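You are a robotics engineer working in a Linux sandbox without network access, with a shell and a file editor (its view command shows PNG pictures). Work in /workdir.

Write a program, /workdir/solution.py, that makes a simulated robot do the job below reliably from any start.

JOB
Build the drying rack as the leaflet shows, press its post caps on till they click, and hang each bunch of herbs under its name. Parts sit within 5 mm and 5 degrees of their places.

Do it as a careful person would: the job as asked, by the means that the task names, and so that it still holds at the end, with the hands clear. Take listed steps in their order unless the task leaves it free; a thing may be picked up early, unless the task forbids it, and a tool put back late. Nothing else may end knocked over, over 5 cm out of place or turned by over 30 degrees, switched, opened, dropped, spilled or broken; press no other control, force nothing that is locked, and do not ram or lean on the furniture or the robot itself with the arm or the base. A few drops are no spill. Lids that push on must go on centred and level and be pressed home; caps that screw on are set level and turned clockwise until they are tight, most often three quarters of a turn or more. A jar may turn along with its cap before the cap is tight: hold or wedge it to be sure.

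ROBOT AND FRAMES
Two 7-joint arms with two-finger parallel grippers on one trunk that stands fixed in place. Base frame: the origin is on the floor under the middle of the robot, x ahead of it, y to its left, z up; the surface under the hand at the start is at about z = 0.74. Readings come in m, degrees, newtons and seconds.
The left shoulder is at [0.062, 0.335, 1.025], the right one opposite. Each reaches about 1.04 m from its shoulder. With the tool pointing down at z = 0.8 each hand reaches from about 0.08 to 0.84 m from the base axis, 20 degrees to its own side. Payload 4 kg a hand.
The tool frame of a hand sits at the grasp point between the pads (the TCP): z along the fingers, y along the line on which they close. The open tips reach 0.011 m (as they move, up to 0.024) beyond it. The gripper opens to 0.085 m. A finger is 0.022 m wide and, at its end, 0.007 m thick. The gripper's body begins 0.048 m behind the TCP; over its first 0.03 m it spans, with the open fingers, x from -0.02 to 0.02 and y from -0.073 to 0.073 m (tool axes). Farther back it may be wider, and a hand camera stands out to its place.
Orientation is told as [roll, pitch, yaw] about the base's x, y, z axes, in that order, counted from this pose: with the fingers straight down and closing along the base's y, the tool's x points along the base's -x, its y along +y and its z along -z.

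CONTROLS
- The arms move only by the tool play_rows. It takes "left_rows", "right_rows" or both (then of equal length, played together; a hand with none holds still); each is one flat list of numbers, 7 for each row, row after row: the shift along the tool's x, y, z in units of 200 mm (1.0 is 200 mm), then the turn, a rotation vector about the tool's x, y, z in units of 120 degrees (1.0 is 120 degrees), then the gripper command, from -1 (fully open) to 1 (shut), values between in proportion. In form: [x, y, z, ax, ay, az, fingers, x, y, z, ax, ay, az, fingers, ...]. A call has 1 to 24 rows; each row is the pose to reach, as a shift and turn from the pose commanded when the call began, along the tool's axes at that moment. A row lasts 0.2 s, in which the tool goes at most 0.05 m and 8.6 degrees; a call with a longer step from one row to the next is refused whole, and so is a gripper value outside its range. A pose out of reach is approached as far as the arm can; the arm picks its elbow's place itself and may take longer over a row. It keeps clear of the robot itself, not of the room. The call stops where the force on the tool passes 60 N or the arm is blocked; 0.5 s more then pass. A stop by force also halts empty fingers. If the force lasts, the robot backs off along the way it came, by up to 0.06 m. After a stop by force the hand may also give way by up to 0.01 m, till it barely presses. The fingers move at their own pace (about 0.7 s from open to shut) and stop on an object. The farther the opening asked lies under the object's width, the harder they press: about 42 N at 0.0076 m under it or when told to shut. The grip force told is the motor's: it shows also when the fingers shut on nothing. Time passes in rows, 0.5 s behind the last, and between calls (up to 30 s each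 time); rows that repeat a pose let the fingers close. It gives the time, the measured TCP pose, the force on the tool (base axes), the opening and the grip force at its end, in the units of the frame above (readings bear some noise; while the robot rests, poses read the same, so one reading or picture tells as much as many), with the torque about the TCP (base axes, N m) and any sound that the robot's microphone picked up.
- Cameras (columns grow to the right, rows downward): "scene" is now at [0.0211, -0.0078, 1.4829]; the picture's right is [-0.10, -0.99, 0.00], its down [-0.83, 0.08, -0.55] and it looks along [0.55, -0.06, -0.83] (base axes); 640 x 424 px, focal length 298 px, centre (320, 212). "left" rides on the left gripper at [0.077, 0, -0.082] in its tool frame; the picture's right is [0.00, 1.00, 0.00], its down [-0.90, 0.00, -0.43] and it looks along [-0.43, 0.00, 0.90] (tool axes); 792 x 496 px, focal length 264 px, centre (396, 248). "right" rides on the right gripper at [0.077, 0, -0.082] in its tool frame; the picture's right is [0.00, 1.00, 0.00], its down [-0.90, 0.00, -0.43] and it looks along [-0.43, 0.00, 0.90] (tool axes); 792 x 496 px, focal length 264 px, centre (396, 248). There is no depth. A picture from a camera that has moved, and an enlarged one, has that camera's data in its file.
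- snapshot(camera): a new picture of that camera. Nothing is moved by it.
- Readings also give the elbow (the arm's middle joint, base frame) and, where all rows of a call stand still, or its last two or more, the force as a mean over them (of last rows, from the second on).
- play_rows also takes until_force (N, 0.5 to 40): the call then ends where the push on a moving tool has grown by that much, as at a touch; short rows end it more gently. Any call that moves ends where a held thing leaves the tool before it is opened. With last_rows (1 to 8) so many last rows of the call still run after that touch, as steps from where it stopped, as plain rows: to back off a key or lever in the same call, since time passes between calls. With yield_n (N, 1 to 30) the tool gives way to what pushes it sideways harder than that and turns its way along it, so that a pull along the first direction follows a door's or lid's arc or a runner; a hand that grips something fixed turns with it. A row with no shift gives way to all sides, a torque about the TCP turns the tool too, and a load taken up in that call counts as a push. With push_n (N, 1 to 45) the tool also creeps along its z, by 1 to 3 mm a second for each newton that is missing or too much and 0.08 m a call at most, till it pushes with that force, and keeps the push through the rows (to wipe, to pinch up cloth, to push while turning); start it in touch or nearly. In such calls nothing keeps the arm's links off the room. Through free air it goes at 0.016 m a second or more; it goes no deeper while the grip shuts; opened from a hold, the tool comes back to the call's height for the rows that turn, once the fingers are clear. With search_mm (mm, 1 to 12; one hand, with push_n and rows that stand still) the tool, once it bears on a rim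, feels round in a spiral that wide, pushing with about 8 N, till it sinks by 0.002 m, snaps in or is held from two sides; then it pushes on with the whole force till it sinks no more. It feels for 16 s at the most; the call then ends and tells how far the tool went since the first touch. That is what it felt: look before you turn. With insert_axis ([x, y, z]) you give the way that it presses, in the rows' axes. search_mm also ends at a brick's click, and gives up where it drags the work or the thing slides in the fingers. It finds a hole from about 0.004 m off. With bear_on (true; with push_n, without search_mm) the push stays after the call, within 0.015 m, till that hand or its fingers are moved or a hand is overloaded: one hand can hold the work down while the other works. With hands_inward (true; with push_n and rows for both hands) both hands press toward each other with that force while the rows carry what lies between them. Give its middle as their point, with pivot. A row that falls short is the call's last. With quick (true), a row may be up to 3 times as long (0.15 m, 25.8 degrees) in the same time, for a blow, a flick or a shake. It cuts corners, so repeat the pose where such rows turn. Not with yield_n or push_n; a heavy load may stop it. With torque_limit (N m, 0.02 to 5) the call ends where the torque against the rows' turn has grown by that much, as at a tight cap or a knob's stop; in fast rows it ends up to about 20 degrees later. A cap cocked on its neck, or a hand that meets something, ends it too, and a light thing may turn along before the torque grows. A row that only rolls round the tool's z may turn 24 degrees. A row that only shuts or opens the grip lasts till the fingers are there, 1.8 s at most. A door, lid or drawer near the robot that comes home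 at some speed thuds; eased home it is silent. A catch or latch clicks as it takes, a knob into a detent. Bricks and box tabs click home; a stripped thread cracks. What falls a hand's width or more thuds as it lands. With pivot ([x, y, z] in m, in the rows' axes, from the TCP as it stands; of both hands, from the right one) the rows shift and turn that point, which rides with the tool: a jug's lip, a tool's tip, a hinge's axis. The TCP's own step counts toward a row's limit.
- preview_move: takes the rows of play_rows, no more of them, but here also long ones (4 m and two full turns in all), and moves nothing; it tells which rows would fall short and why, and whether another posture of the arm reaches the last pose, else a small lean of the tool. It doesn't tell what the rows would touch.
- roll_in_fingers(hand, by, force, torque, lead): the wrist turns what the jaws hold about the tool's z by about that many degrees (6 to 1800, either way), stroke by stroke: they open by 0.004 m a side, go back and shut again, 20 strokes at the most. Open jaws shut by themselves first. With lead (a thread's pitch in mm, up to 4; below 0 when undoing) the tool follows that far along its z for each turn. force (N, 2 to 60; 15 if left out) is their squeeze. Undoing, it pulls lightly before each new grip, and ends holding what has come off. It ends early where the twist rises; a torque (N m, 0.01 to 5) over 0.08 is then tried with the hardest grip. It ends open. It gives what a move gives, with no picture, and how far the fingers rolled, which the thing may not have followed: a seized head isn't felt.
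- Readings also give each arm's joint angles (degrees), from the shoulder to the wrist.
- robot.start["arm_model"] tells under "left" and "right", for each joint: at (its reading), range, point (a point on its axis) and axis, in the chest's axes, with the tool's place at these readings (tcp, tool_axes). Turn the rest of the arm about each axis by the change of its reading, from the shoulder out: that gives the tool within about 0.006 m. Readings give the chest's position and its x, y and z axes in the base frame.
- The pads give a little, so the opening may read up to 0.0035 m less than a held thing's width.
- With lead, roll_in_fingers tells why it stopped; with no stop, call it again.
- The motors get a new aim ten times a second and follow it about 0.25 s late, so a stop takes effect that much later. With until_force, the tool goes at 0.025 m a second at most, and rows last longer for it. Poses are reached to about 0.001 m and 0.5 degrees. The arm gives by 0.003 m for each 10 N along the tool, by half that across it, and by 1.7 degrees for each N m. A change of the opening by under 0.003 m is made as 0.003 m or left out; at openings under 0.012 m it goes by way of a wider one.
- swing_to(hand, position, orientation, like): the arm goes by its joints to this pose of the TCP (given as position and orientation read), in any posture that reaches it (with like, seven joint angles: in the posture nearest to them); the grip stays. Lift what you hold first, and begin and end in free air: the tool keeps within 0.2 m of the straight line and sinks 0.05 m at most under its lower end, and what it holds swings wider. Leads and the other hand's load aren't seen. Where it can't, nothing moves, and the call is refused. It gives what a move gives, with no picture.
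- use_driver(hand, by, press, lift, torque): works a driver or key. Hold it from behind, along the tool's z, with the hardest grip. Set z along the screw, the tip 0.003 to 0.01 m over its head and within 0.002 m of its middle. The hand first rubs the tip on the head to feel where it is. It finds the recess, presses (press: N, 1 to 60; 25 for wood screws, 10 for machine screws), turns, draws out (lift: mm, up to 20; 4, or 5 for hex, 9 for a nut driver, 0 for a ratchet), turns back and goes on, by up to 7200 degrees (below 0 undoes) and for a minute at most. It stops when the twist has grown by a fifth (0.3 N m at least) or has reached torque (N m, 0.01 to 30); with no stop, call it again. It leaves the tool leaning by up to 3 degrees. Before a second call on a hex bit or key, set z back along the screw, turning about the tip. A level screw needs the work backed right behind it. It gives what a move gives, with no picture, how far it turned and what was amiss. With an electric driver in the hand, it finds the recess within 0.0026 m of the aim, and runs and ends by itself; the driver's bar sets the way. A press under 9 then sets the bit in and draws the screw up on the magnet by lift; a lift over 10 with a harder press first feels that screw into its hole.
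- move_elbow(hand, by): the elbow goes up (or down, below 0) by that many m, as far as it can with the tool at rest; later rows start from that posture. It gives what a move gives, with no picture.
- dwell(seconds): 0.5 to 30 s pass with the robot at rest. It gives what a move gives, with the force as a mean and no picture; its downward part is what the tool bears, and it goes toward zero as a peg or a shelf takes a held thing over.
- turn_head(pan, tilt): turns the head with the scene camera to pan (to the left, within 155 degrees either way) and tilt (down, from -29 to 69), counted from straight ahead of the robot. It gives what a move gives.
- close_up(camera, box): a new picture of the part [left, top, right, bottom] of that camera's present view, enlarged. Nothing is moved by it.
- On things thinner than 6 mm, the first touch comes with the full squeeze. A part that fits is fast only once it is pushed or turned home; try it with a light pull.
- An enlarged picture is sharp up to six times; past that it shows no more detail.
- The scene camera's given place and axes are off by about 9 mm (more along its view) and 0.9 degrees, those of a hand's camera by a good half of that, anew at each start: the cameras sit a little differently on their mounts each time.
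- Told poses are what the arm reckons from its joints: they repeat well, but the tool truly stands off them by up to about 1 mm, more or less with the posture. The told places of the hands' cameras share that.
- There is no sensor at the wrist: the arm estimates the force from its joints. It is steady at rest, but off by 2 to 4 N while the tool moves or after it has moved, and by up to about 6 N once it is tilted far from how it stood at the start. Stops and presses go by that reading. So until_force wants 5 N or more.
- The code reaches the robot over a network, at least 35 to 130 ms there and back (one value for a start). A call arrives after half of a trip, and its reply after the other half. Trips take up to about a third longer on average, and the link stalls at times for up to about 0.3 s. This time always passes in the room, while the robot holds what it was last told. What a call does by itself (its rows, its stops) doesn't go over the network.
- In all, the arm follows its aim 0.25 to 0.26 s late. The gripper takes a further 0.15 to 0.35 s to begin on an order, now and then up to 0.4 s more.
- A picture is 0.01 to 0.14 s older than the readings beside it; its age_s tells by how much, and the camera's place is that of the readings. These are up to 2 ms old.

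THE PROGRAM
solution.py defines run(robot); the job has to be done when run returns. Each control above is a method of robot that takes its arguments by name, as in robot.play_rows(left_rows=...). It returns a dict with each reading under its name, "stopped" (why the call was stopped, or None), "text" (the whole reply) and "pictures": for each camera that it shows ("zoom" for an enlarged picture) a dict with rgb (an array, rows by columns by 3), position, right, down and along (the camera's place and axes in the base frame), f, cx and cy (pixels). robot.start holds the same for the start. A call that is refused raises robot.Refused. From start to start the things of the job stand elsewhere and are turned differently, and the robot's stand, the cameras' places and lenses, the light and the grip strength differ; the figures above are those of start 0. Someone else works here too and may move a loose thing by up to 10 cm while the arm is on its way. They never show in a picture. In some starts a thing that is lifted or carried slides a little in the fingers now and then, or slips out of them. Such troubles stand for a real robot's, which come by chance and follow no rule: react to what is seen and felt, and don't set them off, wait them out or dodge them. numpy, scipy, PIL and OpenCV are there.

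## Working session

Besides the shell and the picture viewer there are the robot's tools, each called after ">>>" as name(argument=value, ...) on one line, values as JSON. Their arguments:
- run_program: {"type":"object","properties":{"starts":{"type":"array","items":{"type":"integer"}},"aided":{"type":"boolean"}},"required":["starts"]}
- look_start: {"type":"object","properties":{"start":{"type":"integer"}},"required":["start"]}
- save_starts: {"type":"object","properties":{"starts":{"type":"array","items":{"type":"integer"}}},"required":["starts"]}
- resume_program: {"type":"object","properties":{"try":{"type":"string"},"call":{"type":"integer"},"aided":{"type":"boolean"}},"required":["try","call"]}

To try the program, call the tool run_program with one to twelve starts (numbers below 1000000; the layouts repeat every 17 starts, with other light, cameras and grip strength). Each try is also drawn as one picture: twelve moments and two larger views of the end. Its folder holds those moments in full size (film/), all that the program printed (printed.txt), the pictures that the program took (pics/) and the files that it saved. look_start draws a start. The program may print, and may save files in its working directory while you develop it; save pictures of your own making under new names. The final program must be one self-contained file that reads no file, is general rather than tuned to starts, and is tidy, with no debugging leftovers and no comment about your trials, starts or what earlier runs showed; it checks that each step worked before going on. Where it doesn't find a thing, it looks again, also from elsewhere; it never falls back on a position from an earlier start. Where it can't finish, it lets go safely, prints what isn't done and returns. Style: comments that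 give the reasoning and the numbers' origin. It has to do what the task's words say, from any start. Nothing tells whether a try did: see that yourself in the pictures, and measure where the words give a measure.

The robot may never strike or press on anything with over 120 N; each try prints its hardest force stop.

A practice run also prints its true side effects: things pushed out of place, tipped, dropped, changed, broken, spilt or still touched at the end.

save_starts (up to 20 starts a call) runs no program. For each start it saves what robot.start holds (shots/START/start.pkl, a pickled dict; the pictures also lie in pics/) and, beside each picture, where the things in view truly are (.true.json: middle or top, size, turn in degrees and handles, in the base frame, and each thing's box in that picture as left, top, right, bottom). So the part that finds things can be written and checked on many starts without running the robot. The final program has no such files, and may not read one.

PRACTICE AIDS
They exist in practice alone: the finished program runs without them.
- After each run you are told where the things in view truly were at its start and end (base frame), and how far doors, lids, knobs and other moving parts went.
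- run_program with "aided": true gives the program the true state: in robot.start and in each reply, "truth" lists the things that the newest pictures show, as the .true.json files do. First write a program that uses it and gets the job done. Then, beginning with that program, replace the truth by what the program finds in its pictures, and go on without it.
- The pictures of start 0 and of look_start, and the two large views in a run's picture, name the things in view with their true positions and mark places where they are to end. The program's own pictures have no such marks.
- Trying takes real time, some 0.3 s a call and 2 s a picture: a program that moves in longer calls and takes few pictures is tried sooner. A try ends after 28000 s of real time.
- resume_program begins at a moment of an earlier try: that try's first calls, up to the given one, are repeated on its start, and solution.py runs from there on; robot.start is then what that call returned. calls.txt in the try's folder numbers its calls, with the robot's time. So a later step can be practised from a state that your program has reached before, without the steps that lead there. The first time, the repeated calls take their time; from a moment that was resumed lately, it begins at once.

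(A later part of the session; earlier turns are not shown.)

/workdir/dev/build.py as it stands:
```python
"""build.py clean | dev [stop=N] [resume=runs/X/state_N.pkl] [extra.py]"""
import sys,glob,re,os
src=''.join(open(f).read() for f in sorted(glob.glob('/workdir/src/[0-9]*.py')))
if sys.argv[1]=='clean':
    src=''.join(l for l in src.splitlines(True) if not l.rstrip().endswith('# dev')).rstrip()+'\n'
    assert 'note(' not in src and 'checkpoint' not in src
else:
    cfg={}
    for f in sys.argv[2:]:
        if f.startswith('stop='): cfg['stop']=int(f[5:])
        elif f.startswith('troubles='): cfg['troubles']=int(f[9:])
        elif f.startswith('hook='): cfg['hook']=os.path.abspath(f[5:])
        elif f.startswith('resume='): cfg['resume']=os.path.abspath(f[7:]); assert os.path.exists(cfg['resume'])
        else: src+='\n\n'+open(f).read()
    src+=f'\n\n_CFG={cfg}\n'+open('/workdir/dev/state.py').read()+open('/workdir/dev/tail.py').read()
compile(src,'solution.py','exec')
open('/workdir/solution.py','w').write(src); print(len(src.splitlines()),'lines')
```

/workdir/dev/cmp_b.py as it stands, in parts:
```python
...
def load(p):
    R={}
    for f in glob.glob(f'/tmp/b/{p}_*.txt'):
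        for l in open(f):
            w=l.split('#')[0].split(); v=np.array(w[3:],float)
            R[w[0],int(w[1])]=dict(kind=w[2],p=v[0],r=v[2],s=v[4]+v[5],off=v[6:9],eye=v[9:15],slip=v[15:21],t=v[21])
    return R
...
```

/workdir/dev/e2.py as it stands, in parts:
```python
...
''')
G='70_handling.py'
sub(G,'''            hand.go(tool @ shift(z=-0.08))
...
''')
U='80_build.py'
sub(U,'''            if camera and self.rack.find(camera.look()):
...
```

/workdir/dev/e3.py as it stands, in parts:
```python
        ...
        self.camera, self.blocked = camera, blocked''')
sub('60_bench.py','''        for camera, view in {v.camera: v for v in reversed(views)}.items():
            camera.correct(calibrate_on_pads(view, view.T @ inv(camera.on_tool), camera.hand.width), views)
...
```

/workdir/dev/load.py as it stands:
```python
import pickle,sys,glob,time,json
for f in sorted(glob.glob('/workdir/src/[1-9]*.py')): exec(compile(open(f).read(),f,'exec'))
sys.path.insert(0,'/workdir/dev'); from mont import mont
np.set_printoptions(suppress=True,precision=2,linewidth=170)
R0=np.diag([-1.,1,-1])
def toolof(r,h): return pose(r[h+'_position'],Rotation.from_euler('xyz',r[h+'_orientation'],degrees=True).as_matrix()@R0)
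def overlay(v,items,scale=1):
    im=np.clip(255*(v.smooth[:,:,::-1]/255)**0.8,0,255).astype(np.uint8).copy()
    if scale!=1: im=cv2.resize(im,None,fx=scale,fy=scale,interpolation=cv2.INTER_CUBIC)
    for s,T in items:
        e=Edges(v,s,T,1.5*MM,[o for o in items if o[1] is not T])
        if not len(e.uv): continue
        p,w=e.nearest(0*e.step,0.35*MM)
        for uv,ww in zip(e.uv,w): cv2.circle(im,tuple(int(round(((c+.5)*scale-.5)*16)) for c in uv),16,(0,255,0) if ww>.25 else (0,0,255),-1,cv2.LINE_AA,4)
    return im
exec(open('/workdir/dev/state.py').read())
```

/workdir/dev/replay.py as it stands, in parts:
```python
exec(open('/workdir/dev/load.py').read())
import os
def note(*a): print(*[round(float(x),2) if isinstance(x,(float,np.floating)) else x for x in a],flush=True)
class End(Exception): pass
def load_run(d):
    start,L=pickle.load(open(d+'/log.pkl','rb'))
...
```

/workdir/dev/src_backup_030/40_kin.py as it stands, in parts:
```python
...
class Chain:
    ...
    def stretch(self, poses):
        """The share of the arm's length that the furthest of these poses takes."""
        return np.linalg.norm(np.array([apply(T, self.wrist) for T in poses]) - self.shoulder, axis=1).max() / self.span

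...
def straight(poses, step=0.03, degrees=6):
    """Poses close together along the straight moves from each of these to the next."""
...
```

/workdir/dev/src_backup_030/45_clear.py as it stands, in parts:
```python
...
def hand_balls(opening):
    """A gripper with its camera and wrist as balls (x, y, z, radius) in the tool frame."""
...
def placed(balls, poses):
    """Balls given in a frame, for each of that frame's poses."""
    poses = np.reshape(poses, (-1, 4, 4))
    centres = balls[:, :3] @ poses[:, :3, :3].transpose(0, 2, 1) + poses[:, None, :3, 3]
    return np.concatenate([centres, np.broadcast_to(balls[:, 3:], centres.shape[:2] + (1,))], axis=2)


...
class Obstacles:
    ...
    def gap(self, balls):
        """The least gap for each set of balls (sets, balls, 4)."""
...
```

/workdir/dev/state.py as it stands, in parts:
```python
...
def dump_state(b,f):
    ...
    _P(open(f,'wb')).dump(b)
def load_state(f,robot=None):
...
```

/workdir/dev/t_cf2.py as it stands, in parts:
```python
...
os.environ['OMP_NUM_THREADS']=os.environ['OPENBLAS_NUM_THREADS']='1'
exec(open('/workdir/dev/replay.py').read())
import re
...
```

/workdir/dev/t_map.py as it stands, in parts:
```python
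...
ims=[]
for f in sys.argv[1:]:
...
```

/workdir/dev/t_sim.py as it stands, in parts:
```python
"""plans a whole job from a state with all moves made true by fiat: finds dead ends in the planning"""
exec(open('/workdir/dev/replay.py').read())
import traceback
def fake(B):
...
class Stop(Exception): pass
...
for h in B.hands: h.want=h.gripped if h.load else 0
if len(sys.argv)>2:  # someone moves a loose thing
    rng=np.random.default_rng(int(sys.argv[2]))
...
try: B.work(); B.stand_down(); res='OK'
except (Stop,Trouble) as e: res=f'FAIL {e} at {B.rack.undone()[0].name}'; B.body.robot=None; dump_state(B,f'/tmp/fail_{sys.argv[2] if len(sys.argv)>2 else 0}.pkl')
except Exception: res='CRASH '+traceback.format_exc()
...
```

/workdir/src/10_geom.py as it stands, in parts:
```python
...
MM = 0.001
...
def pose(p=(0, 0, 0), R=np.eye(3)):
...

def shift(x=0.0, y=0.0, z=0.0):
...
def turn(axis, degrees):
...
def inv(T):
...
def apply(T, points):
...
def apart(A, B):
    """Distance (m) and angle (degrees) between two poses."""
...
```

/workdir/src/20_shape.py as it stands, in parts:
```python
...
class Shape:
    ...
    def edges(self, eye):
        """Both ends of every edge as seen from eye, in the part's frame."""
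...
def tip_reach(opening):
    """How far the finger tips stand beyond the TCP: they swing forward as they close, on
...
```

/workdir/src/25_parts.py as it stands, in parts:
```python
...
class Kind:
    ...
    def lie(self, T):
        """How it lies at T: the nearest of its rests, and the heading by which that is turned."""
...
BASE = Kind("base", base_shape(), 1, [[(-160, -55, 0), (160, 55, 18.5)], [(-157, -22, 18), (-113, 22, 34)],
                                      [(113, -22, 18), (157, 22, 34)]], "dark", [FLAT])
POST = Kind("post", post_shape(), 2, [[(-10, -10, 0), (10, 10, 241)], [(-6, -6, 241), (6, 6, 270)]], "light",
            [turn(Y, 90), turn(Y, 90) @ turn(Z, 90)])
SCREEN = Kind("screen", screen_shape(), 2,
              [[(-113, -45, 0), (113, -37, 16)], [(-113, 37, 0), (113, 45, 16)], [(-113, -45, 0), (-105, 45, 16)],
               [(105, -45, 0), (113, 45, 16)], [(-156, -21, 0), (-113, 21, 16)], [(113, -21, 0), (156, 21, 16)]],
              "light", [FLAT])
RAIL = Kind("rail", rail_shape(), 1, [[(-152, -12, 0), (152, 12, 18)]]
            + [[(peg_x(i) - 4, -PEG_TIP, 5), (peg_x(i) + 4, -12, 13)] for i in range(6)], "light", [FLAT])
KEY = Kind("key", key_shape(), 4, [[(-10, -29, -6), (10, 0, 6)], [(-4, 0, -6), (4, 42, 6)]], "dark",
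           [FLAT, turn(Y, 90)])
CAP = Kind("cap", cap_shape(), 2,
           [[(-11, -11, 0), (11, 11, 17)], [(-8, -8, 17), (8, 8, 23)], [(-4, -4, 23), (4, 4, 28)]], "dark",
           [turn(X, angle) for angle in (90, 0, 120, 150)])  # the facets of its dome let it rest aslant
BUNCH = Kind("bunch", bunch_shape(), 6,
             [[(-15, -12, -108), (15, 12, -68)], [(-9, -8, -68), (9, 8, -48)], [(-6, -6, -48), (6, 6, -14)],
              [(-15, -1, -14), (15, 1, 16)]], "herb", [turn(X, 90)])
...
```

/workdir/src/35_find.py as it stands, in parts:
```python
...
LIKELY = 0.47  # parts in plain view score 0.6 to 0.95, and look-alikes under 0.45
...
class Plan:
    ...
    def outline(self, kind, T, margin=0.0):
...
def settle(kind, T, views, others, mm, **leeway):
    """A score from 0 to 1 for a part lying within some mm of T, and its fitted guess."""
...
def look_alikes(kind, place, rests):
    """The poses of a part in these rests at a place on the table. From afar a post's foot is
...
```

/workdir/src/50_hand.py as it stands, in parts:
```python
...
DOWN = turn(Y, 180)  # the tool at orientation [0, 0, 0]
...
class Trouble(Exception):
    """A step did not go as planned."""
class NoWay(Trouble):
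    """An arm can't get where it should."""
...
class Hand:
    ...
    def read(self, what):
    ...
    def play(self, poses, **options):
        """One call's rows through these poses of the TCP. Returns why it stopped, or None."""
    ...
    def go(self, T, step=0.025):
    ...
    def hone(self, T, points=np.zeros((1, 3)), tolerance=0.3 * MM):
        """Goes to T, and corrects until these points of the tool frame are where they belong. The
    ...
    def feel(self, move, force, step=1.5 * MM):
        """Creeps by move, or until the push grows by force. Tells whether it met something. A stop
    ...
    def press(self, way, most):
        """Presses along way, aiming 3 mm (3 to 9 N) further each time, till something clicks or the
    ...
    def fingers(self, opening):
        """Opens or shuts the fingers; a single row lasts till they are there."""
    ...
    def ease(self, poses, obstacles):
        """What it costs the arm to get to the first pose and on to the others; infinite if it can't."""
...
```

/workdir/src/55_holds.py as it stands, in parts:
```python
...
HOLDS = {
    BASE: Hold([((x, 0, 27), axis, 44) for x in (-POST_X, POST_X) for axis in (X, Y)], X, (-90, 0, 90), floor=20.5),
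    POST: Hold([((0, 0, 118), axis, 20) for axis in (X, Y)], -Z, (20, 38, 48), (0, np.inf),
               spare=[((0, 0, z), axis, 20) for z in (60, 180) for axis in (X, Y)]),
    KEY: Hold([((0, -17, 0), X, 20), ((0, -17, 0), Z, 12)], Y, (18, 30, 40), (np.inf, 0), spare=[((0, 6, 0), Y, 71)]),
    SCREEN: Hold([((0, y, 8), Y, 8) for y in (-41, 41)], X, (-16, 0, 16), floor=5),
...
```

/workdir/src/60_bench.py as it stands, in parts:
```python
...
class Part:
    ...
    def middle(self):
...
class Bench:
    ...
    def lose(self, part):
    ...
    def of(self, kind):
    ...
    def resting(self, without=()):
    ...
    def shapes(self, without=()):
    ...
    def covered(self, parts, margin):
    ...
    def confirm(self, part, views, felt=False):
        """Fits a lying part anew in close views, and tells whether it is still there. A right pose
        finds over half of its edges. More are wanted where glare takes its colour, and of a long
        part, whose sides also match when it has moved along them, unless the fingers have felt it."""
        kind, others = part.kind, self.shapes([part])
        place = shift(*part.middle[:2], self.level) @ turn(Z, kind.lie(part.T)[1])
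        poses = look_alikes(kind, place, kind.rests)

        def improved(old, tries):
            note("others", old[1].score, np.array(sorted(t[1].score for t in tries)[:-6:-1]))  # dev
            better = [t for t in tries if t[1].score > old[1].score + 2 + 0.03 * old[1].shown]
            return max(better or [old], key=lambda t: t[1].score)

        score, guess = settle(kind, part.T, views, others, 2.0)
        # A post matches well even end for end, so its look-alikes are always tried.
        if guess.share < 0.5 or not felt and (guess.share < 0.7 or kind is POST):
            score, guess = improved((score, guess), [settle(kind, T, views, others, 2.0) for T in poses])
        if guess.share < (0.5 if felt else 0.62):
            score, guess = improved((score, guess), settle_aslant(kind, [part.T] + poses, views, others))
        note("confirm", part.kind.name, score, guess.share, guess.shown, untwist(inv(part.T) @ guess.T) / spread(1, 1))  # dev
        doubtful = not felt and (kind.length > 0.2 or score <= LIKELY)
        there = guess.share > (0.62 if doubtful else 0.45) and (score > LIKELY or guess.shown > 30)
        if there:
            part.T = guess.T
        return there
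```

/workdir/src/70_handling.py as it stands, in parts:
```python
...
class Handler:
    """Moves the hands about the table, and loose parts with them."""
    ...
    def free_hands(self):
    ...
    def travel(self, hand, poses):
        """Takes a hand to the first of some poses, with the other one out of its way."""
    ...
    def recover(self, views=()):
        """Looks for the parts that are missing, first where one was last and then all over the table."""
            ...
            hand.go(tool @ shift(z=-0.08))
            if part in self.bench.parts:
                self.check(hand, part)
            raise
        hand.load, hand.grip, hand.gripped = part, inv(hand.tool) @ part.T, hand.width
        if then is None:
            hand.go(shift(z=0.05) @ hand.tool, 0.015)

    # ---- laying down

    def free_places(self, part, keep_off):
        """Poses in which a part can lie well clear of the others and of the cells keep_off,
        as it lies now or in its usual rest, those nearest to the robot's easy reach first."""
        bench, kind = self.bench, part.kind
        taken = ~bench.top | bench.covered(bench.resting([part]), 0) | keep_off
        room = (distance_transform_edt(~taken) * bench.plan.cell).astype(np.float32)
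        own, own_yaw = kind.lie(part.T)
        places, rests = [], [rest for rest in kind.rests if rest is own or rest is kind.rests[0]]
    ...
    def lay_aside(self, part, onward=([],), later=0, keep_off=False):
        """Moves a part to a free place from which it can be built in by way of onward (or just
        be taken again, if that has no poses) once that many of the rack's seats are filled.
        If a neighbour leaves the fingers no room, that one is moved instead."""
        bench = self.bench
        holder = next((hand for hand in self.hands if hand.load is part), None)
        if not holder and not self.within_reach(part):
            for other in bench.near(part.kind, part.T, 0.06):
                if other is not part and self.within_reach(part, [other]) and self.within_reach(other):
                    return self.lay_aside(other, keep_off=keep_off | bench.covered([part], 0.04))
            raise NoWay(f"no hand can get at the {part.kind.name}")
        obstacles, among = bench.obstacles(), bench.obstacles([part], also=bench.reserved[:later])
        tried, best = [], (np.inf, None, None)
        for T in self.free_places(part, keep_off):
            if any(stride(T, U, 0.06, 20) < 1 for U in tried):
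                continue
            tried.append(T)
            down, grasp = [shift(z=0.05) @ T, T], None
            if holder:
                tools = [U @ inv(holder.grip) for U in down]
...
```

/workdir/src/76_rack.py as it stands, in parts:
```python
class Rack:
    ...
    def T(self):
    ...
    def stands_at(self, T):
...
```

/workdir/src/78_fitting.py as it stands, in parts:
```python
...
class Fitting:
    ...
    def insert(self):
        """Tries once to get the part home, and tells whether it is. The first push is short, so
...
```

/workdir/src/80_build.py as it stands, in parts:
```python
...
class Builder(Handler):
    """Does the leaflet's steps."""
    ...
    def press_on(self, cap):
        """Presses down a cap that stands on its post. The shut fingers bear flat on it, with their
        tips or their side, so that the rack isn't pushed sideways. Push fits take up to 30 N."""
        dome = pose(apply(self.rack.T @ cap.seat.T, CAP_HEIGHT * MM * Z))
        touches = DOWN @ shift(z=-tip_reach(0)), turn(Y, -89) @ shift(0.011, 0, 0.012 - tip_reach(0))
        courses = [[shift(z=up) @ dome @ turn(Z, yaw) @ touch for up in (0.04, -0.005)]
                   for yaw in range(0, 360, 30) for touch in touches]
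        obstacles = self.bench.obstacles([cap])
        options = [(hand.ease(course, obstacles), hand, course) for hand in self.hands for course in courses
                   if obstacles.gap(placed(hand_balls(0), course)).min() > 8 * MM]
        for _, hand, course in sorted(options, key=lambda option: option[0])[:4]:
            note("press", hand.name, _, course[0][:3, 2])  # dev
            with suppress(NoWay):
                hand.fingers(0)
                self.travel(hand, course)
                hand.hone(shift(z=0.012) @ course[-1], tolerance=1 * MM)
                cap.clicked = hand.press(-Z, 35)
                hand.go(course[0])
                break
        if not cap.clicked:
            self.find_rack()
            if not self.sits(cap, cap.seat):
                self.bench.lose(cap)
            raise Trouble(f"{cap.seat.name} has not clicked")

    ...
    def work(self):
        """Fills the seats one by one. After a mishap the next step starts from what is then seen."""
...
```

View /workdir/pics/m.png

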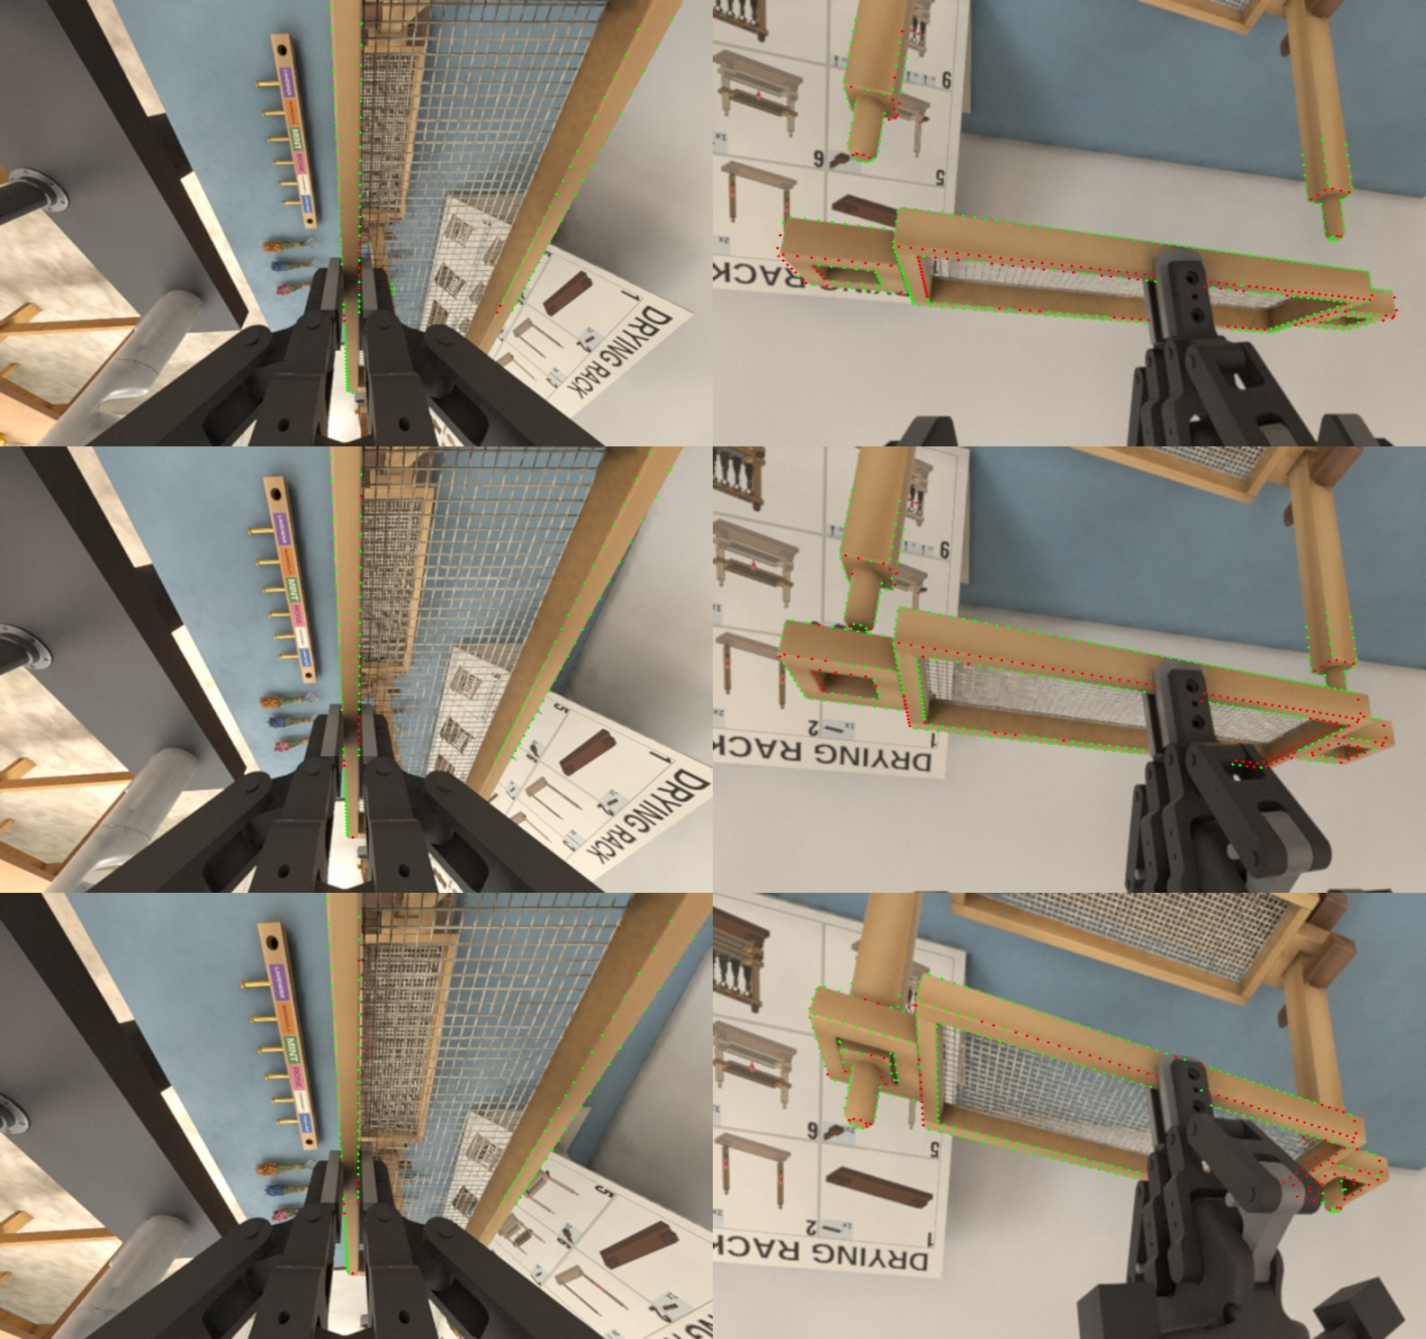

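```bash
cd /workdir; cat > dev/t_att.py <<'EOF'
import sys,re,collections,numpy as np
C=collections.defaultdict(list)
for d in sys.argv[1:]:
    seat=None; n=0; rs=[]
    for l in open(d+'/notes.txt'):
        w=l.split()[2:]
        if not w: continue
        if w[0]=='fill': seat=w[3] if w[2] in('left','right') else w[2] if w[2] in ('rail','bunch') else w[3] if w[3]=='screen' else w[4]; 
        if w[0]=='watch': n=0; rs=[]; sh=0; call=l.split()[0]
        if w[0]=='shifted': sh+=1
        if w[0]=='aim' and w[1]=='12.0': n+=1
        if w[0]=='holds' and n or w[0]=='TROUBLE' and n:
            C[seat].append((n,d[5:]+call,w[0],sh)); n=0
for k,v in C.items():
    print(k,len(v),collections.Counter(x[0] for x in v),'shifted',sum(x[3]>0 for x in v),[x[1]+('T' if x[2]=='TROUBLE' else '')+('s' if x[3] else '') for x in v if x[0]>1][:14])
EOF
python3 dev/t_att.py runs/033_start* runs/027_start* runs/026_start*
```

```text
post 56 Counter({1: 56}) shifted 3 []
key 117 Counter({1: 105, 4: 8, 2: 4}) shifted 36 ['033_start128[153T', '033_start128[204T', '033_start128[285Ts', '033_start128[373Ts', '033_start128[459Ts', '033_start128[560Ts', '033_start128[653Ts', '033_start128[743T', '027_start110[283s', '027_start110[379s', '026_start71[239', '026_start73[281']
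screen 55 Counter({1: 54, 3: 1}) shifted 12 ['033_start127[291Ts']
rail 26 Counter({1: 26}) shifted 1 []
cap 51 Counter({1: 50, 2: 1}) shifted 0 ['027_start112[392']
bunch 145 Counter({1: 143, 3: 1, 2: 1}) shifted 37 ['026_start71[521T', '026_start72[674']
```

```bash
cd /workdir; cat > /tmp/e.py <<'EOF'
import sys
sys.path.insert(0,'/workdir/dev'); from ed import sub, cut
cut('60_bench.py','''        """Fits a lying part anew''','''        def improved''','''        """Fits a lying part anew in close views, and tells whether it is still there. A right pose
        finds over half of its edges. More are wanted where glare takes its colour, and of a long
        part, whose sides also match when it has moved along them, unless the fingers have felt it."""
        kind, others = part.kind, self.shapes([part])
        place = shift(*part.middle[:2], self.level) @ turn(Z, kind.lie(part.T)[1])
        poses, long = look_alikes(kind, place, kind.rests), kind.length > 0.2
        along = part.T[:3, np.ptp(kind.corners, axis=0).argmax()]
        slid = [pose(distance * along) @ part.T for distance in np.linspace(-0.1, 0.1, 21)] if long else []

''')
cut('60_bench.py','''        # A post matches well''','''        if guess.share < (0.5 if felt''','''        # A post matches well even end for end, so its look-alikes are always tried.
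        if guess.share < 0.5 or not felt and (guess.share < (0.85 if long else 0.7) or kind is POST):
            score, guess = improved((score, guess), [settle(kind, T, views, others, 2.0) for T in poses + slid])
''')
sub('60_bench.py','(kind.length > 0.2 or score <= LIKELY)','(long or score <= LIKELY)')
EOF
python3 /tmp/e.py; python3 dev/build.py dev troubles=12
cat > dev/t_slip.py <<'EOF'
import sys,re,pickle,glob,numpy as np,os
for d in sorted(glob.glob('runs/0[123]*_start*')):
    if not os.path.exists(d+'/notes.txt') or not os.path.exists(d+'/log.pkl'): continue
    pr=open(d+'/printed.txt').read()
    if "'base': 0" not in pr: continue
    L=None
    for l in open(d+'/notes.txt'):
        if ' took ' in l: tk=int(l.split()[0][1:])
        if 'TROUBLE' in l and 'slipped out' in l:
            if L is None: L=pickle.load(open(d+'/log.pkl','rb'))[1]
            n=int(l.split()[0][1:]); w=l.split(); side=w[-2]
            R=[r for _,_,r in L[:n] if 'time' in r][-1]; R0=[r for _,_,r in L[:tk] if 'time' in r][-1]
            p,p0=np.array(R[side+'_position']),np.array(R0[side+'_position'])
            print(d[5:],n,w[4],'dt %.0f'%(R['time']-R0['time']),'moved %.2f'%np.linalg.norm((p-p0)[:2]),'z %.2f'%p[2],'ok' if 'is built' in pr else 'FAIL')
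EOF
python3 dev/t_slip.py; (P=1 python3 dev/t_cf2.py runs/033_start12[0-4] > /tmp/h1.txt 2>&1 & P=1 python3 dev/t_cf2.py runs/033_start12[5679] runs/033_start13? > /tmp/h2.txt 2>&1; wait); cat /tmp/h1.txt /tmp/h2.txt | cut -c1-130
```

```text
2770 lines
017_start9 27 rail dt 2 moved 0.00 z 0.82 FAIL
020_start22 605 cap dt 10 moved 0.60 z 1.09 FAIL
020_start24 456 cap dt 16 moved 0.25 z 1.08 ok
020_start24 741 cap dt 5 moved 0.16 z 0.94 ok
020_start27 417 cap dt 2 moved 0.00 z 0.82 ok
020_start27 428 cap dt 2 moved 0.00 z 0.82 ok
023_start34 134 key dt 2 moved 0.00 z 0.81 ok
023_start47 370 rail dt 4 moved 0.06 z 0.91 ok
023_start48 48 post dt 2 moved 0.00 z 0.82 ok
023_start50 302 key dt 4 moved 0.11 z 0.83 ok
025_start54 29 rail dt 2 moved 0.00 z 0.82 FAIL
026_start75 279 key dt 2 moved 0.00 z 0.81 ok
026_start84 309 key dt 4 moved 0.10 z 0.84 ok
026_start84 664 bunch dt 7 moved 0.13 z 0.82 ok
027_start103 237 key dt 6 moved 0.15 z 0.89 FAIL
027_start103 468 cap dt 4 moved 0.13 z 0.87 FAIL
027_start112 39 rail dt 2 moved 0.00 z 0.82 ok
033_start122 280 key dt 4 moved 0.08 z 0.81 ok
033_start128 80 post dt 4 moved 0.10 z 0.85 FAIL
033_start129 24 rail dt 2 moved 0.00 z 0.82 ok
033_start129 302 key dt 2 moved 0.00 z 0.81 ok
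033_start129 474 cap dt 5 moved 0.22 z 0.98 ok
033_start120 55 post  True 0.92 0.89 old 0.89 ang 0 0 tilt 90 -88 [23. 23. 23. 20. 17. 17.] 0.8
033_start120 59 post felt True 0.94 0.95 old 0.95 ang 0 0 tilt 90 -88 [0 0] 0.0
033_start121 69 rail  False 0.1 0.07 old 0.9 ang 0 0 tilt 0 34 [-34.] 4.3
033_start121 104 post  True 0.98 0.97 old 0.97 ang 0 0 tilt 90 -90 [32. 32. 31. 30. 29. 28.] 0.8
033_start121 108 post felt True 0.97 0.94 old 0.94 ang 0 0 tilt 90 -90 [0 0] 0.0
033_start122 59 post  True 1.0 1.0 old 1.0 ang 0 0 tilt 90 -90 [48. 48. 46. 41. 39. 38.] 0.8
033_start122 63 post felt True 0.97 0.95 old 0.96 ang 0 0 tilt 90 -90 [0 0] 0.0
033_start122 71 rail  False 0.15 0.22 old 0.92 ang 0 1 tilt 0 27 [-14.] 5.1
033_start122 100 post  True 0.99 0.99 old 0.99 ang 0 0 tilt 90 -90 [40. 40. 40. 38. 36. 34.] 0.9
033_start122 104 post felt True 1.0 1.0 old 1.0 ang 0 0 tilt 90 -90 [0 0] 0.0
033_start122 286 key  False 0.0 0.45 old 0.97 ang 0 0 tilt 0 -145 [3.] 1.6
033_start122 290 key felt True 0.61 0.69 old 0.96 ang 174 0 tilt 88 -74 [-4. 11.  5.] 2.0
033_start123 86 post  True 0.99 1.0 old 1.0 ang 0 0 tilt 90 -92 [30. 30. 29. 27. 25. 25.] 0.9
033_start123 90 post felt True 0.97 0.95 old 0.95 ang 0 0 tilt 90 -92 [0 0] 0.0
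033_start123 588 bunch felt False 0.0 0.0 old 0.0 ang 0 1 tilt 90 91 [-27.] 2.7
033_start124 52 post  True 0.96 1.0 old 1.0 ang 0 0 tilt 90 -85 [31. 31. 29. 27. 25. 25.] 0.9
033_start124 56 post felt True 0.92 0.89 old 0.89 ang 0 0 tilt 90 -84 [0 0] 0.0
033_start124 95 post  True 0.98 0.98 old 0.67 ang 0 0 tilt 90 -88 [11. 21. 18. 16. 16. 16.] 0.9
033_start124 99 post felt False 0.0 1.0 old 0.35 ang 0 0 tilt 90 -88 [0 0] 0.0
033_start125 58 post  True 0.92 0.97 old 0.97 ang 0 0 tilt 90 -91 [26. 26. 24. 22. 21. 20.] 0.8
033_start125 62 post felt True 0.9 0.91 old 0.91 ang 0 0 tilt 90 -91 [0 0] 0.0
033_start126 47 post  True 0.73 0.96 old 0.96 ang 0 0 tilt 90 -88 [23. 23. 23. 21. 21. 21.] 0.8
033_start126 51 post felt True 0.88 0.94 old 0.94 ang 0 0 tilt 90 -88 [0 0] 0.0
033_start126 93 post  True 0.92 0.97 old 0.97 ang 0 0 tilt 90 -90 [27. 27. 26. 26. 25. 25.] 0.9
033_start126 97 post felt True 0.95 0.91 old 0.91 ang 0 0 tilt 90 -90 [0 0] 0.0
033_start126 384 cap  True 0.94 0.87 old 0.87 ang 176 176 tilt 90 20 [ 3. 17.  6.  4.  3.  3.] 1.2
033_start127 56 post  True 0.91 0.85 old 0.85 ang 0 0 tilt 90 -81 [20. 20. 18. 18. 16. 16.] 0.9
033_start127 60 post felt True 0.98 0.97 old 0.97 ang 0 0 tilt 90 -81 [0 0] 0.0
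033_start127 347 screen  False 0.24 0.41 old 0.97 ang 0 0 tilt 0 -72 [-7.] 4.3
033_start129 67 rail  False 0.0 0.21 old 0.94 ang 0 0 tilt 0 74 [-13.] 3.4
033_start129 101 post  True 0.99 0.99 old 0.99 ang 0 0 tilt 90 -86 [34. 34. 34. 31. 29. 27.] 0.9
033_start129 105 post felt True 0.96 0.93 old 0.93 ang 0 0 tilt 90 -86 [0 0] 0.0
033_start129 422 cap  True 0.93 0.85 old 0.85 ang 176 176 tilt 90 99 [-5. 15. 15. 11.  5.  5.] 1.1
033_start129 480 cap  True 0.94 0.88 old 0.88 ang 157 0 tilt 90 67 [-6. 19. 18. -1. -2. -3.] 1.2
033_start130 100 post  True 0.83 0.81 old 0.81 ang 0 0 tilt 90 -90 [17. 17. 16. 15. 14. 13.] 0.9
033_start130 104 post felt True 0.79 0.98 old 0.98 ang 0 0 tilt 90 -90 [0 0] 0.0
033_start131 89 rail  False 0.0 0.11 old 0.91 ang 0 0 tilt 0 37 [-17.] 4.1
033_start131 119 post  True 0.96 0.94 old 0.94 ang 0 0 tilt 90 -90 [23. 23. 20. 20. 20. 19.] 0.8
033_start131 123 post felt True 0.96 0.93 old 0.93 ang 0 0 tilt 90 -90 [0 0] 0.0
```

```bash
cd /workdir; python3 - <<'EOF'
s=open('dev/t_sim.py').read()
s=s.replace('''if len(sys.argv)>2:  # someone''','''if os.environ.get('MID'):  # things are moved in mid-job
    rng=np.random.default_rng(int(sys.argv[2])); moved=set(); take0=Handler.take; gapmm=float(os.environ.get('GAP',3))
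    def take1(s,part,grasp,then=None):
        if id(part) not in moved and rng.random()<float(os.environ['MID']):
            moved.add(id(part))
            for _ in range(200):
                a=rng.uniform(0,2*np.pi); r=rng.uniform(0.03,0.1); p=part
                T=shift(r*np.cos(a),r*np.sin(a))@pose(p.middle)@turn(Z,rng.uniform(-10,10))@pose(-p.middle)@p.T
                if not (b.plan.outline(p.kind,T,gapmm*MM)&(~b.top|b.covered(b.resting([p]),0))).any():
                    log.append(f'moved {p.kind.name} to {apply(T,p.kind.middle)[:2]}'); p.T=T
                    if p.kind is BASE: s.rack.stands_at(T)
                    return
        take0(s,part,grasp,then)
    Handler.take=take1
    _lay=Handler.put_down
    def pd(s,hand,T):
        if hand.load: _lay(s,hand,T)
    Handler.put_down=pd
    _sl=Builder.slide
    def sl(s,base,path):
        moved.add(id(base)); return _sl(s,base,path)
    Builder.slide=sl
elif len(sys.argv)>2:  # someone''')
s=s.replace("dump_state(B,f'/tmp/fail_{sys.argv[2] if len(sys.argv)>2 else 0}.pkl')","dump_state(B,f'/tmp/fail_{sys.argv[2] if len(sys.argv)>2 else 0}.pkl')")
s=s.replace('''exec(open('/workdir/dev/replay.py').read())''','''import os
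os.environ['OMP_NUM_THREADS']=os.environ['OPENBLAS_NUM_THREADS']='1'
exec(open('/workdir/dev/replay.py').read())
cv2.setNumThreads(1)''')
open('dev/t_sim.py','w').write(s)
EOF
cat > dev/mid.sh <<'EOF'
# mid.sh first_seed: offline jobs with parts moved in mid-job
i=$1; for f in $(cat dev/states.txt); do i=$((i+1)); echo "$f $i"; done | MID=${MID:-0.5} xargs -P2 -L1 sh -c 'timeout 200 python3 dev/t_sim.py $0 $1 > /tmp/mid_$1.txt 2>&1'
EOF
rm -f /tmp/mid_* /tmp/fail_*; bash dev/mid.sh 100; cat /tmp/mid_*.txt | grep -c moved; grep -h '==' /tmp/mid_*.txt
```

```text
144
== runs/023_start34/state_59.pkl 101 OK 32 s
== runs/025_start52/state_29.pkl 102 OK 36 s
== runs/023_start36/state_76.pkl 103 OK 38 s
== runs/019_start3/state_64.pkl 104 OK 27 s
== runs/025_start55/state_55.pkl 105 OK 36 s
== runs/023_start39/state_49.pkl 106 OK 45 s
== runs/023_start40/state_29.pkl 107 OK 28 s
== runs/025_start58/state_51.pkl 108 OK 35 s
== runs/023_start42/state_28.pkl 109 FAIL  at the bunch for peg 1 18 s
== runs/025_start60/state_44.pkl 110 OK 27 s
== runs/025_start61/state_49.pkl 111 OK 29 s
== runs/025_start62/state_59.pkl 112 OK 24 s
== runs/025_start63/state_32.pkl 113 OK 59 s
== runs/023_start47/state_48.pkl 114 OK 47 s
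== runs/025_start48/state_48.pkl 115 OK 30 s
== runs/020_start32/state_62.pkl 116 OK 32 s
== runs/023_start50/state_47.pkl 117 OK 31 s
```

```bash
cd /workdir; bash dev/mid.sh 200; cat /tmp/mid_2*.txt | grep -c moved; grep -h '==' /tmp/mid_2*.txt | grep -v ' OK '; python3 dev/t_map.py /tmp/fail_*.pkl
```

```text
140
== runs/025_start63/state_32.pkl 213 FAIL  at the right post 9 s
/tmp/fail_109.pkl the bunch for peg 1 [ 0.61 -0.24  0.75] 2.264092411231561 112.70432152503828 reach False alone True nothing True
  stretch [np.float64(0.922), np.float64(0.477)] rack [0.58 0.04]
/tmp/fail_213.pkl the right post [0.51 0.14 0.75] -100.59356748226126 -10.593545844374198 reach False alone True nothing True
  stretch [np.float64(0.656), np.float64(0.613)] rack [0.59 0.09]
```

View /workdir/pics/m.png

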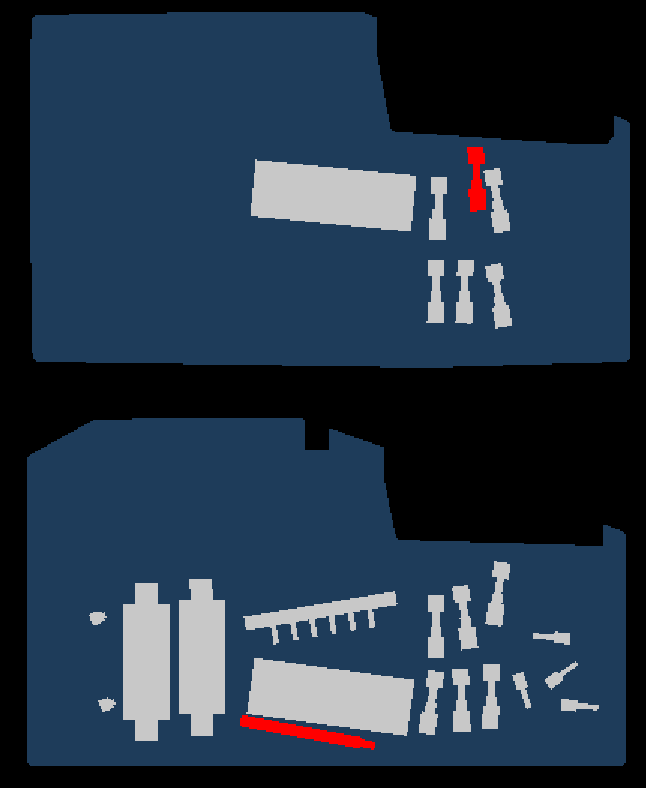

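```bash
cd /workdir; cat > /tmp/e.py <<'EOF'
import sys
sys.path.insert(0,'/workdir/dev'); from ed import sub, cut
sub('70_handling.py','''    # ---- laying down
''','''    def bring_tips(self, part, courses, margin):
        """Takes the hand best placed for it, with its fingers shut, to the start of one of these
        courses that touch a part and keep a margin from all else. Returns the hand and the course."""
        obstacles = self.bench.obstacles([part])
        clear = [course for course in courses if obstacles.gap(placed(hand_balls(0), straight(course))).min() > margin]
        options = [(hand.ease(course, obstacles), hand, course) for hand in self.free_hands() for course in clear]
        for _, hand, course in sorted(options, key=lambda option: option[0])[:4]:
            note("tips", hand.name, _, course[0][:3, 2])  # dev
            with suppress(NoWay):
                hand.fingers(0)
                self.travel(hand, course)
                return hand, course
        raise NoWay(f"no hand can get at the {part.kind.name}")

    def drag(self, part):
        """Draws a part that leaves the fingers no room into the open, with the shut tips pressed
        3 mm (9 N) onto it. The pads cling to it better than it does to the table."""
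        bench, options = self.bench, []
        taken = ~bench.top | bench.covered(bench.resting([part]), 0)
        for distance, yaw in itertools.product((0.025, 0.04, 0.06), range(0, 360, 30)):
            move = turn(Z, yaw)[:3, 0] * distance
            overlaps = [np.sum(taken & bench.plan.outline(part.kind, pose(share * move) @ part.T))
                        for share in np.linspace(0, 1, 6)]
            if max(overlaps) == overlaps[0]:
                grasps = self.grasps(part, pose(move) @ part.T, self.hands, enough=1)
                options += [(grasp.cost + 10 * distance, move) for grasp in grasps]
        # The point by which a part is held lies half way up it. Leaning tips touch with their edge.
        x, y, z = apply(part.T, np.array(HOLDS[part.kind].places[0][0]) * MM)
        touches = [shift(x, y, 2 * z - bench.level) @ turn(Z, yaw) @ DOWN @ turn(Y, lean) @ shift(edge, 0, -tip_reach(0))
                   for yaw in range(0, 360, 45) for lean, edge in ((0, 0), (25, 0.011), (-25, -0.011))]
        moves = [move for _, move in sorted(options, key=lambda option: option[0])[:1]]
        hand, (_, touch, end) = self.bring_tips(part, [[shift(z=0.05) @ T, T, pose(move) @ T]
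                                                       for move in moves for T in touches], 1 * MM)
        note("drag", part.kind.name, part.middle, moves)  # dev
        hand.go(shift(z=0.012) @ touch)
        if hand.feel(-0.025 * Z, 6):
            pressed = shift(z=-3 * MM) @ hand.tool
            hand.play(straight([pressed, end @ inv(touch) @ pressed], 5 * MM))
            note("dragged", hand.read("wrist_force"), (hand.tool - touch)[:3, 3] / MM)  # dev
        hand.feel(0.04 * Z, 30, 0.01)
        bench.lose(part)
        self.recover()

    # ---- laying down
''')
sub('70_handling.py','''            raise NoWay(f"no hand can get at the {part.kind.name}")
        obstacles, among''','''            return self.drag(part)
        obstacles, among''')
sub('70_handling.py','''If a neighbour leaves the fingers no room, that one is moved instead."""''','''If a neighbour leaves the fingers no room, that one is moved instead, or else it is dragged."""''')
cut('80_build.py','''        obstacles = self.bench.obstacles([cap])''','''        if not cap.clicked:''','''        hand, course = self.bring_tips(cap, courses, 8 * MM)
        hand.hone(shift(z=0.012) @ course[-1], tolerance=1 * MM)
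        cap.clicked = hand.press(-Z, 35)
        hand.go(course[0])
''')
EOF
python3 /tmp/e.py; python3 dev/build.py dev troubles=12; cat dev/hook1.py; python3 - <<'EOF'
exec(open('/workdir/dev/replay.py').read())
for lean,edge in ((25,0.011),(-25,-0.011)):
    T=DOWN@turn(Y,lean)@shift(edge,0,-tip_reach(0))
    print(apply(T,[(0.011,0,tip_reach(0)),(-0.011,0,tip_reach(0))]).round(4))
EOF
```

```text
2805 lines
def upset(part,index):
    kind=part.kind; rests=kind.rests; places=type(b).free_places
    def only(self,p,keep):
        kind.rests=[rests[index]]
        try: return places(self,p,keep)
        finally: kind.rests=rests
    type(b).free_places=only
    try: b.lay_aside(part)
    except Trouble as t: note('hook',t)
    finally: type(b).free_places=places
    note('hook',kind.name,part.T[2,:3],part.middle)
    if part in b.bench.parts: b.bench.lose(part)
    b.recover()
keys=b.bench.of(KEY); caps=b.bench.of(CAP)
for p in keys[:2]: upset(p,1)
upset(caps[0],1)
[[-0.02  0.    0.01]
 [ 0.    0.    0.  ]]
[[0.   0.   0.  ]
 [0.02 0.   0.01]]
```

```bash
cd /workdir; python3 - <<'EOF'
import sys
sys.path.insert(0,'/workdir/dev'); from ed import sub, cut
sub('70_handling.py','hand.feel(0.04 * Z, 30, 0.01)','hand.go(shift(z=0.05) @ hand.tool)')
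EOF
cat > dev/hook2.py <<'EOF'
for kind,i in ((POST,0),(KEY,0),(BUNCH,2),(CAP,0),(RAIL,0),(SCREEN,0),(BUNCH,4),(CAP,0),(POST,0)):
    part=b.bench.of(kind)[i]; T0=part.T; m0=part.middle
    try: b.drag(part)
    except Trouble as t: note('hook',t); continue
    p=min(b.bench.of(kind),key=lambda p:np.linalg.norm(p.middle-m0))
    note('hook',kind.name,'moved',(p.middle-m0)/MM,apart(T0,p.T)[1])
EOF
grep CHECKPOINT runs/033_start120/notes.txt | head -3; python3 dev/build.py dev troubles=6 stop=1 resume=runs/033_start120/state_$(grep CHECKPOINT runs/033_start120/notes.txt | sed -n 2p | tr -d '[' | cut -d' ' -f1).pkl hook=dev/hook2.py; grep -n "Bench.lose=" dev/t_sim.py; HOOK=dev/hook2.py python3 dev/t_sim.py runs/023_start34/state_59.pkl | head -20; for f in /tmp/fail_109.pkl /tmp/fail_213.pkl; do python3 - $f <<'EOF'
exec(open('/workdir/dev/t_sim.py').read().split("B=load_state")[0])
B=load_state(sys.argv[1]); fake(B); b=B.bench
for h in B.hands: h.want=h.gripped if h.load else 0
def note(*a):
    if a[0] in('drag','tips','TROUBLE'): print(*a)
    if a[0]=='drag': raise Stop()
try: B.work()
except Stop: pass
EOF
done
```

```text
[0 0s] CHECKPOINT 0
[28 88s] CHECKPOINT 0
[51 122s] CHECKPOINT 1
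2805 lines
83:    Bench.lose=lambda s,p:None
== runs/023_start34/state_59.pkl OK 28 s
   hook post moved [0. 0. 0.] 0.0
   hook no hand can get at the key
   hook no hand can get at the bunch
   hook cap moved [0. 0. 0.] 0.0
   hook rail moved [0. 0. 0.] 0.0
   hook screen moved [0. 0. 0.] 0.0
   hook no hand can get at the bunch
   hook cap moved [0. 0. 0.] 0.0
   hook post moved [0. 0. 0.] 0.0
   aside bunch 4 4.66 [ 0.49 -0.33  0.75]
tips right 0.549175293444827 [ 0.  0. -1.]
drag bunch [ 0.61 -0.24  0.75] [array([-0.03,  0.02,  0.  ])]
tips right 0.694538761057341 [ 0.    0.42 -0.91]
drag post [0.51 0.14 0.75] [array([-0.02, -0.03,  0.  ])]
```

```bash
cd /workdir; cat > /tmp/d.py <<'EOF'
exec(open('/workdir/dev/t_sim.py').read().split("B=load_state")[0])
B=load_state('runs/023_start34/state_59.pkl'); fake(B); b=B.bench
print([h.load and h.load.kind.name for h in B.hands])
old=Handler.bring_tips
def bt(s,part,courses,margin):
    ob=b.obstacles([part]); print(part.kind.name,part.middle,len(courses),np.round([1e3*ob.gap(placed(hand_balls(0), straight(c))).min() for c in courses]),[round(h.chain.stretch(courses[0]),2) for h in B.hands]); raise Trouble()
Handler.bring_tips=bt
for p in (b.of(KEY)[0],b.of(BUNCH)[2]):
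    with suppress(Trouble): B.drag(p)
EOF
python3 /tmp/d.py
```

```text
[None, 'post']
key [ 0.61 -0.46  0.75] 24 [19. 19. 21. 19. 20. 20. 19. 21. 18. 19. 21. 20. 19. 21. 19. 19. 20. 20. 19. 18. 21. 19. 20. 21.] [np.float64(1.31), np.float64(0.76)]
bunch [ 0.57 -0.38  0.75] 24 [24. 25. 26. 25. 21. 30. 25. 20. 30. 24. 23. 29. 24. 26. 25. 25. 30. 21. 25. 30. 20. 24. 29. 23.] [np.float64(1.22), np.float64(0.74)]
```

>>> resume_program(try="033_start120", call=28)

```text
start 120: the program ran to its end; ended at 838 s after 304 calls; force stops 1, the hardest at 60 N; side effects: rack post2 is still touched; picture: runs/034_start120/film.png
truly, at the start (base frame, m): rack base middle [0.574, -0.055, 0.757], turned -98.0 degrees; rack post middle [0.28, -0.065, 0.75], turned 92.0 degrees; drying screen middle [0.418, 0.188, 0.748], turned 0.0 degrees; wooden key middle [0.343, -0.523, 0.746], turned -57.0 degrees; wooden key middle [0.601, -0.583, 0.746], turned -46.0 degrees; rack post middle [0.339, -0.03, 0.75], turned 83.0 degrees; drying screen middle [0.453, 0.351, 0.748], turned -3.0 degrees; wooden key middle [0.527, -0.503, 0.746], turned 166.0 degrees; wooden key middle [0.647, -0.469, 0.746], turned -157.0 degrees; lavender bunch middle [0.532, -0.322, 0.752], turned -84.0 degrees; marigold bunch middle [0.354, -0.268, 0.752], turned -88.0 degrees; mint bunch middle [0.552, -0.396, 0.752], turned -87.0 degrees; rose bunch middle [0.374, -0.429, 0.752], turned -57.0 degrees; chamomile bunch middle [0.495, -0.258, 0.752], turned -93.0 degrees; cornflower bunch middle [0.34, -0.337, 0.752], turned -92.0 degrees; peg rail middle [0.424, -0.048, 0.749], turned -94.0 degrees
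truly, at the end (base frame, m): rack base middle [0.574, -0.055, 0.757], turned -98.0 degrees; rack post middle [0.28, -0.04, 0.75], turned 92.0 degrees; drying screen middle [0.418, 0.188, 0.748], turned 0.0 degrees; wooden key middle [0.351, -0.539, 0.746], turned -56.0 degrees; wooden key middle [0.601, -0.583, 0.746], turned -46.0 degrees; rack post middle [0.098, 0.706, 1.109], turned -100.0 degrees; drying screen middle [0.433, 0.363, 0.748], turned -2.0 degrees; wooden key middle [0.527, -0.503, 0.746], turned 166.0 degrees; wooden key middle [0.647, -0.469, 0.746], turned -157.0 degrees; lavender bunch middle [0.532, -0.322, 0.752], turned -84.0 degrees; marigold bunch middle [0.354, -0.268, 0.752], turned -88.0 degrees; mint bunch middle [0.544, -0.404, 0.752], turned -89.0 degrees; rose bunch middle [0.374, -0.429, 0.752], turned -57.0 degrees; chamomile bunch middle [0.492, -0.258, 0.752], turned -93.0 degrees; cornflower bunch middle [0.34, -0.337, 0.752], turned -92.0 degrees; peg rail middle [0.412, -0.027, 0.749], turned -94.0 degrees
real 934 cpu 171 calls 304 {'t': 837.6, 'pics': 98, 'base': 28, 'troubles': 7}
```

```bash
cd /workdir; grep -E 'hook|drag|tips|TROUBLE|REPLY|REFUSED' runs/034_start120/notes.txt | sed -E 's/ +/ /g; s/\[ /[/g' | cut -c1-190
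```

```text
[28 0s] tips right 0.75 [-0. -0. -1.]
[31 102s] drag post [0.34 -0.03 0.75] [array([0. , 0.03, 0. ])]
[53 153s] hook not found: post
[53 153s] tips right 0.32 [-0.42 0. -0.91]
[55 162s] drag key [0.34 -0.52 0.74] [array([0.01, -0.02, 0. ])]
[58 168s] dragged [-1. 4.6 8.6] [12.4 -20.27 1.63]
[75 202s] hook not found: post
[75 202s] tips right 0.68 [-0. 0. -1.]
[78 214s] drag bunch [0.5 -0.26 0.75] [array([-0.01, 0.02, 0. ])]
[81 221s] REPLY stopped in row 4 (right hand): the force on the tool passed its limit at 60 N (the readings are from after the stop); the commanded pose is now the measured one
[81 221s] dragged [0.1 0.6 0.8] [-3.6 5.79 -8.4 ]
[98 259s] hook not found: post
[98 259s] tips right inf [0. 0. -1.]
[99 265s] tips right inf [-0.42 0. -0.91]
[100 266s] tips right inf [0.42 0. -0.91]
[101 266s] tips right inf [0. 0. -1.]
[102 267s] hook no hand can get at the cap
[102 267s] tips right 0.62 [-0. 0. -1.]
[105 277s] drag rail [0.42 -0.05 0.75] [array([-0.01, 0.02, 0. ])]
[108 283s] dragged [1. -1.3 5. ] [-11.82 20.66 -0.41]
[128 329s] hook not found: post
[128 329s] tips right 3.11 [0.3 0.3 -0.91]
[132 345s] drag screen [0.45 0.35 0.75] [array([-0.02, 0.01, 0. ])]
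[135 351s] dragged [0.4 -0.1 2.9] [-20.96 12.95 1.87]
[152 387s] hook not found: post
[152 387s] tips right 0.46 [0. 0. -1.]
[154 394s] drag bunch [0.55 -0.4 0.75] [array([-0.01, -0.02, 0. ])]
[157 401s] dragged [3.6 3.4 7.2] [-9.2 -20.08 -7.34]
[174 435s] hook not found: post
[174 435s] tips right inf [0. 0. -1.]
[175 441s] tips right inf [-0.42 0. -0.91]
[176 442s] tips right inf [0.42 0. -0.91]
[177 442s] tips right inf [0. 0. -1.]
[178 443s] hook no hand can get at the cap
[178 443s] tips right 0.76 [-0. -0. -1.]
[181 453s] drag post [0.28 -0.07 0.75] [array([0. , 0.03, 0. ])]
[184 459s] dragged [0.2 -1.9 7.3] [0.99 25.81 0.53]
[204 507s] hook not found: post
[224 557s] TROUBLE not found: post
[242 604s] TROUBLE not found: post
[260 650s] TROUBLE not found: post
[278 697s] TROUBLE not found: post
[296 744s] TROUBLE not found: post
[314 792s] TROUBLE not found: post
[332 838s] TROUBLE not found: post
```

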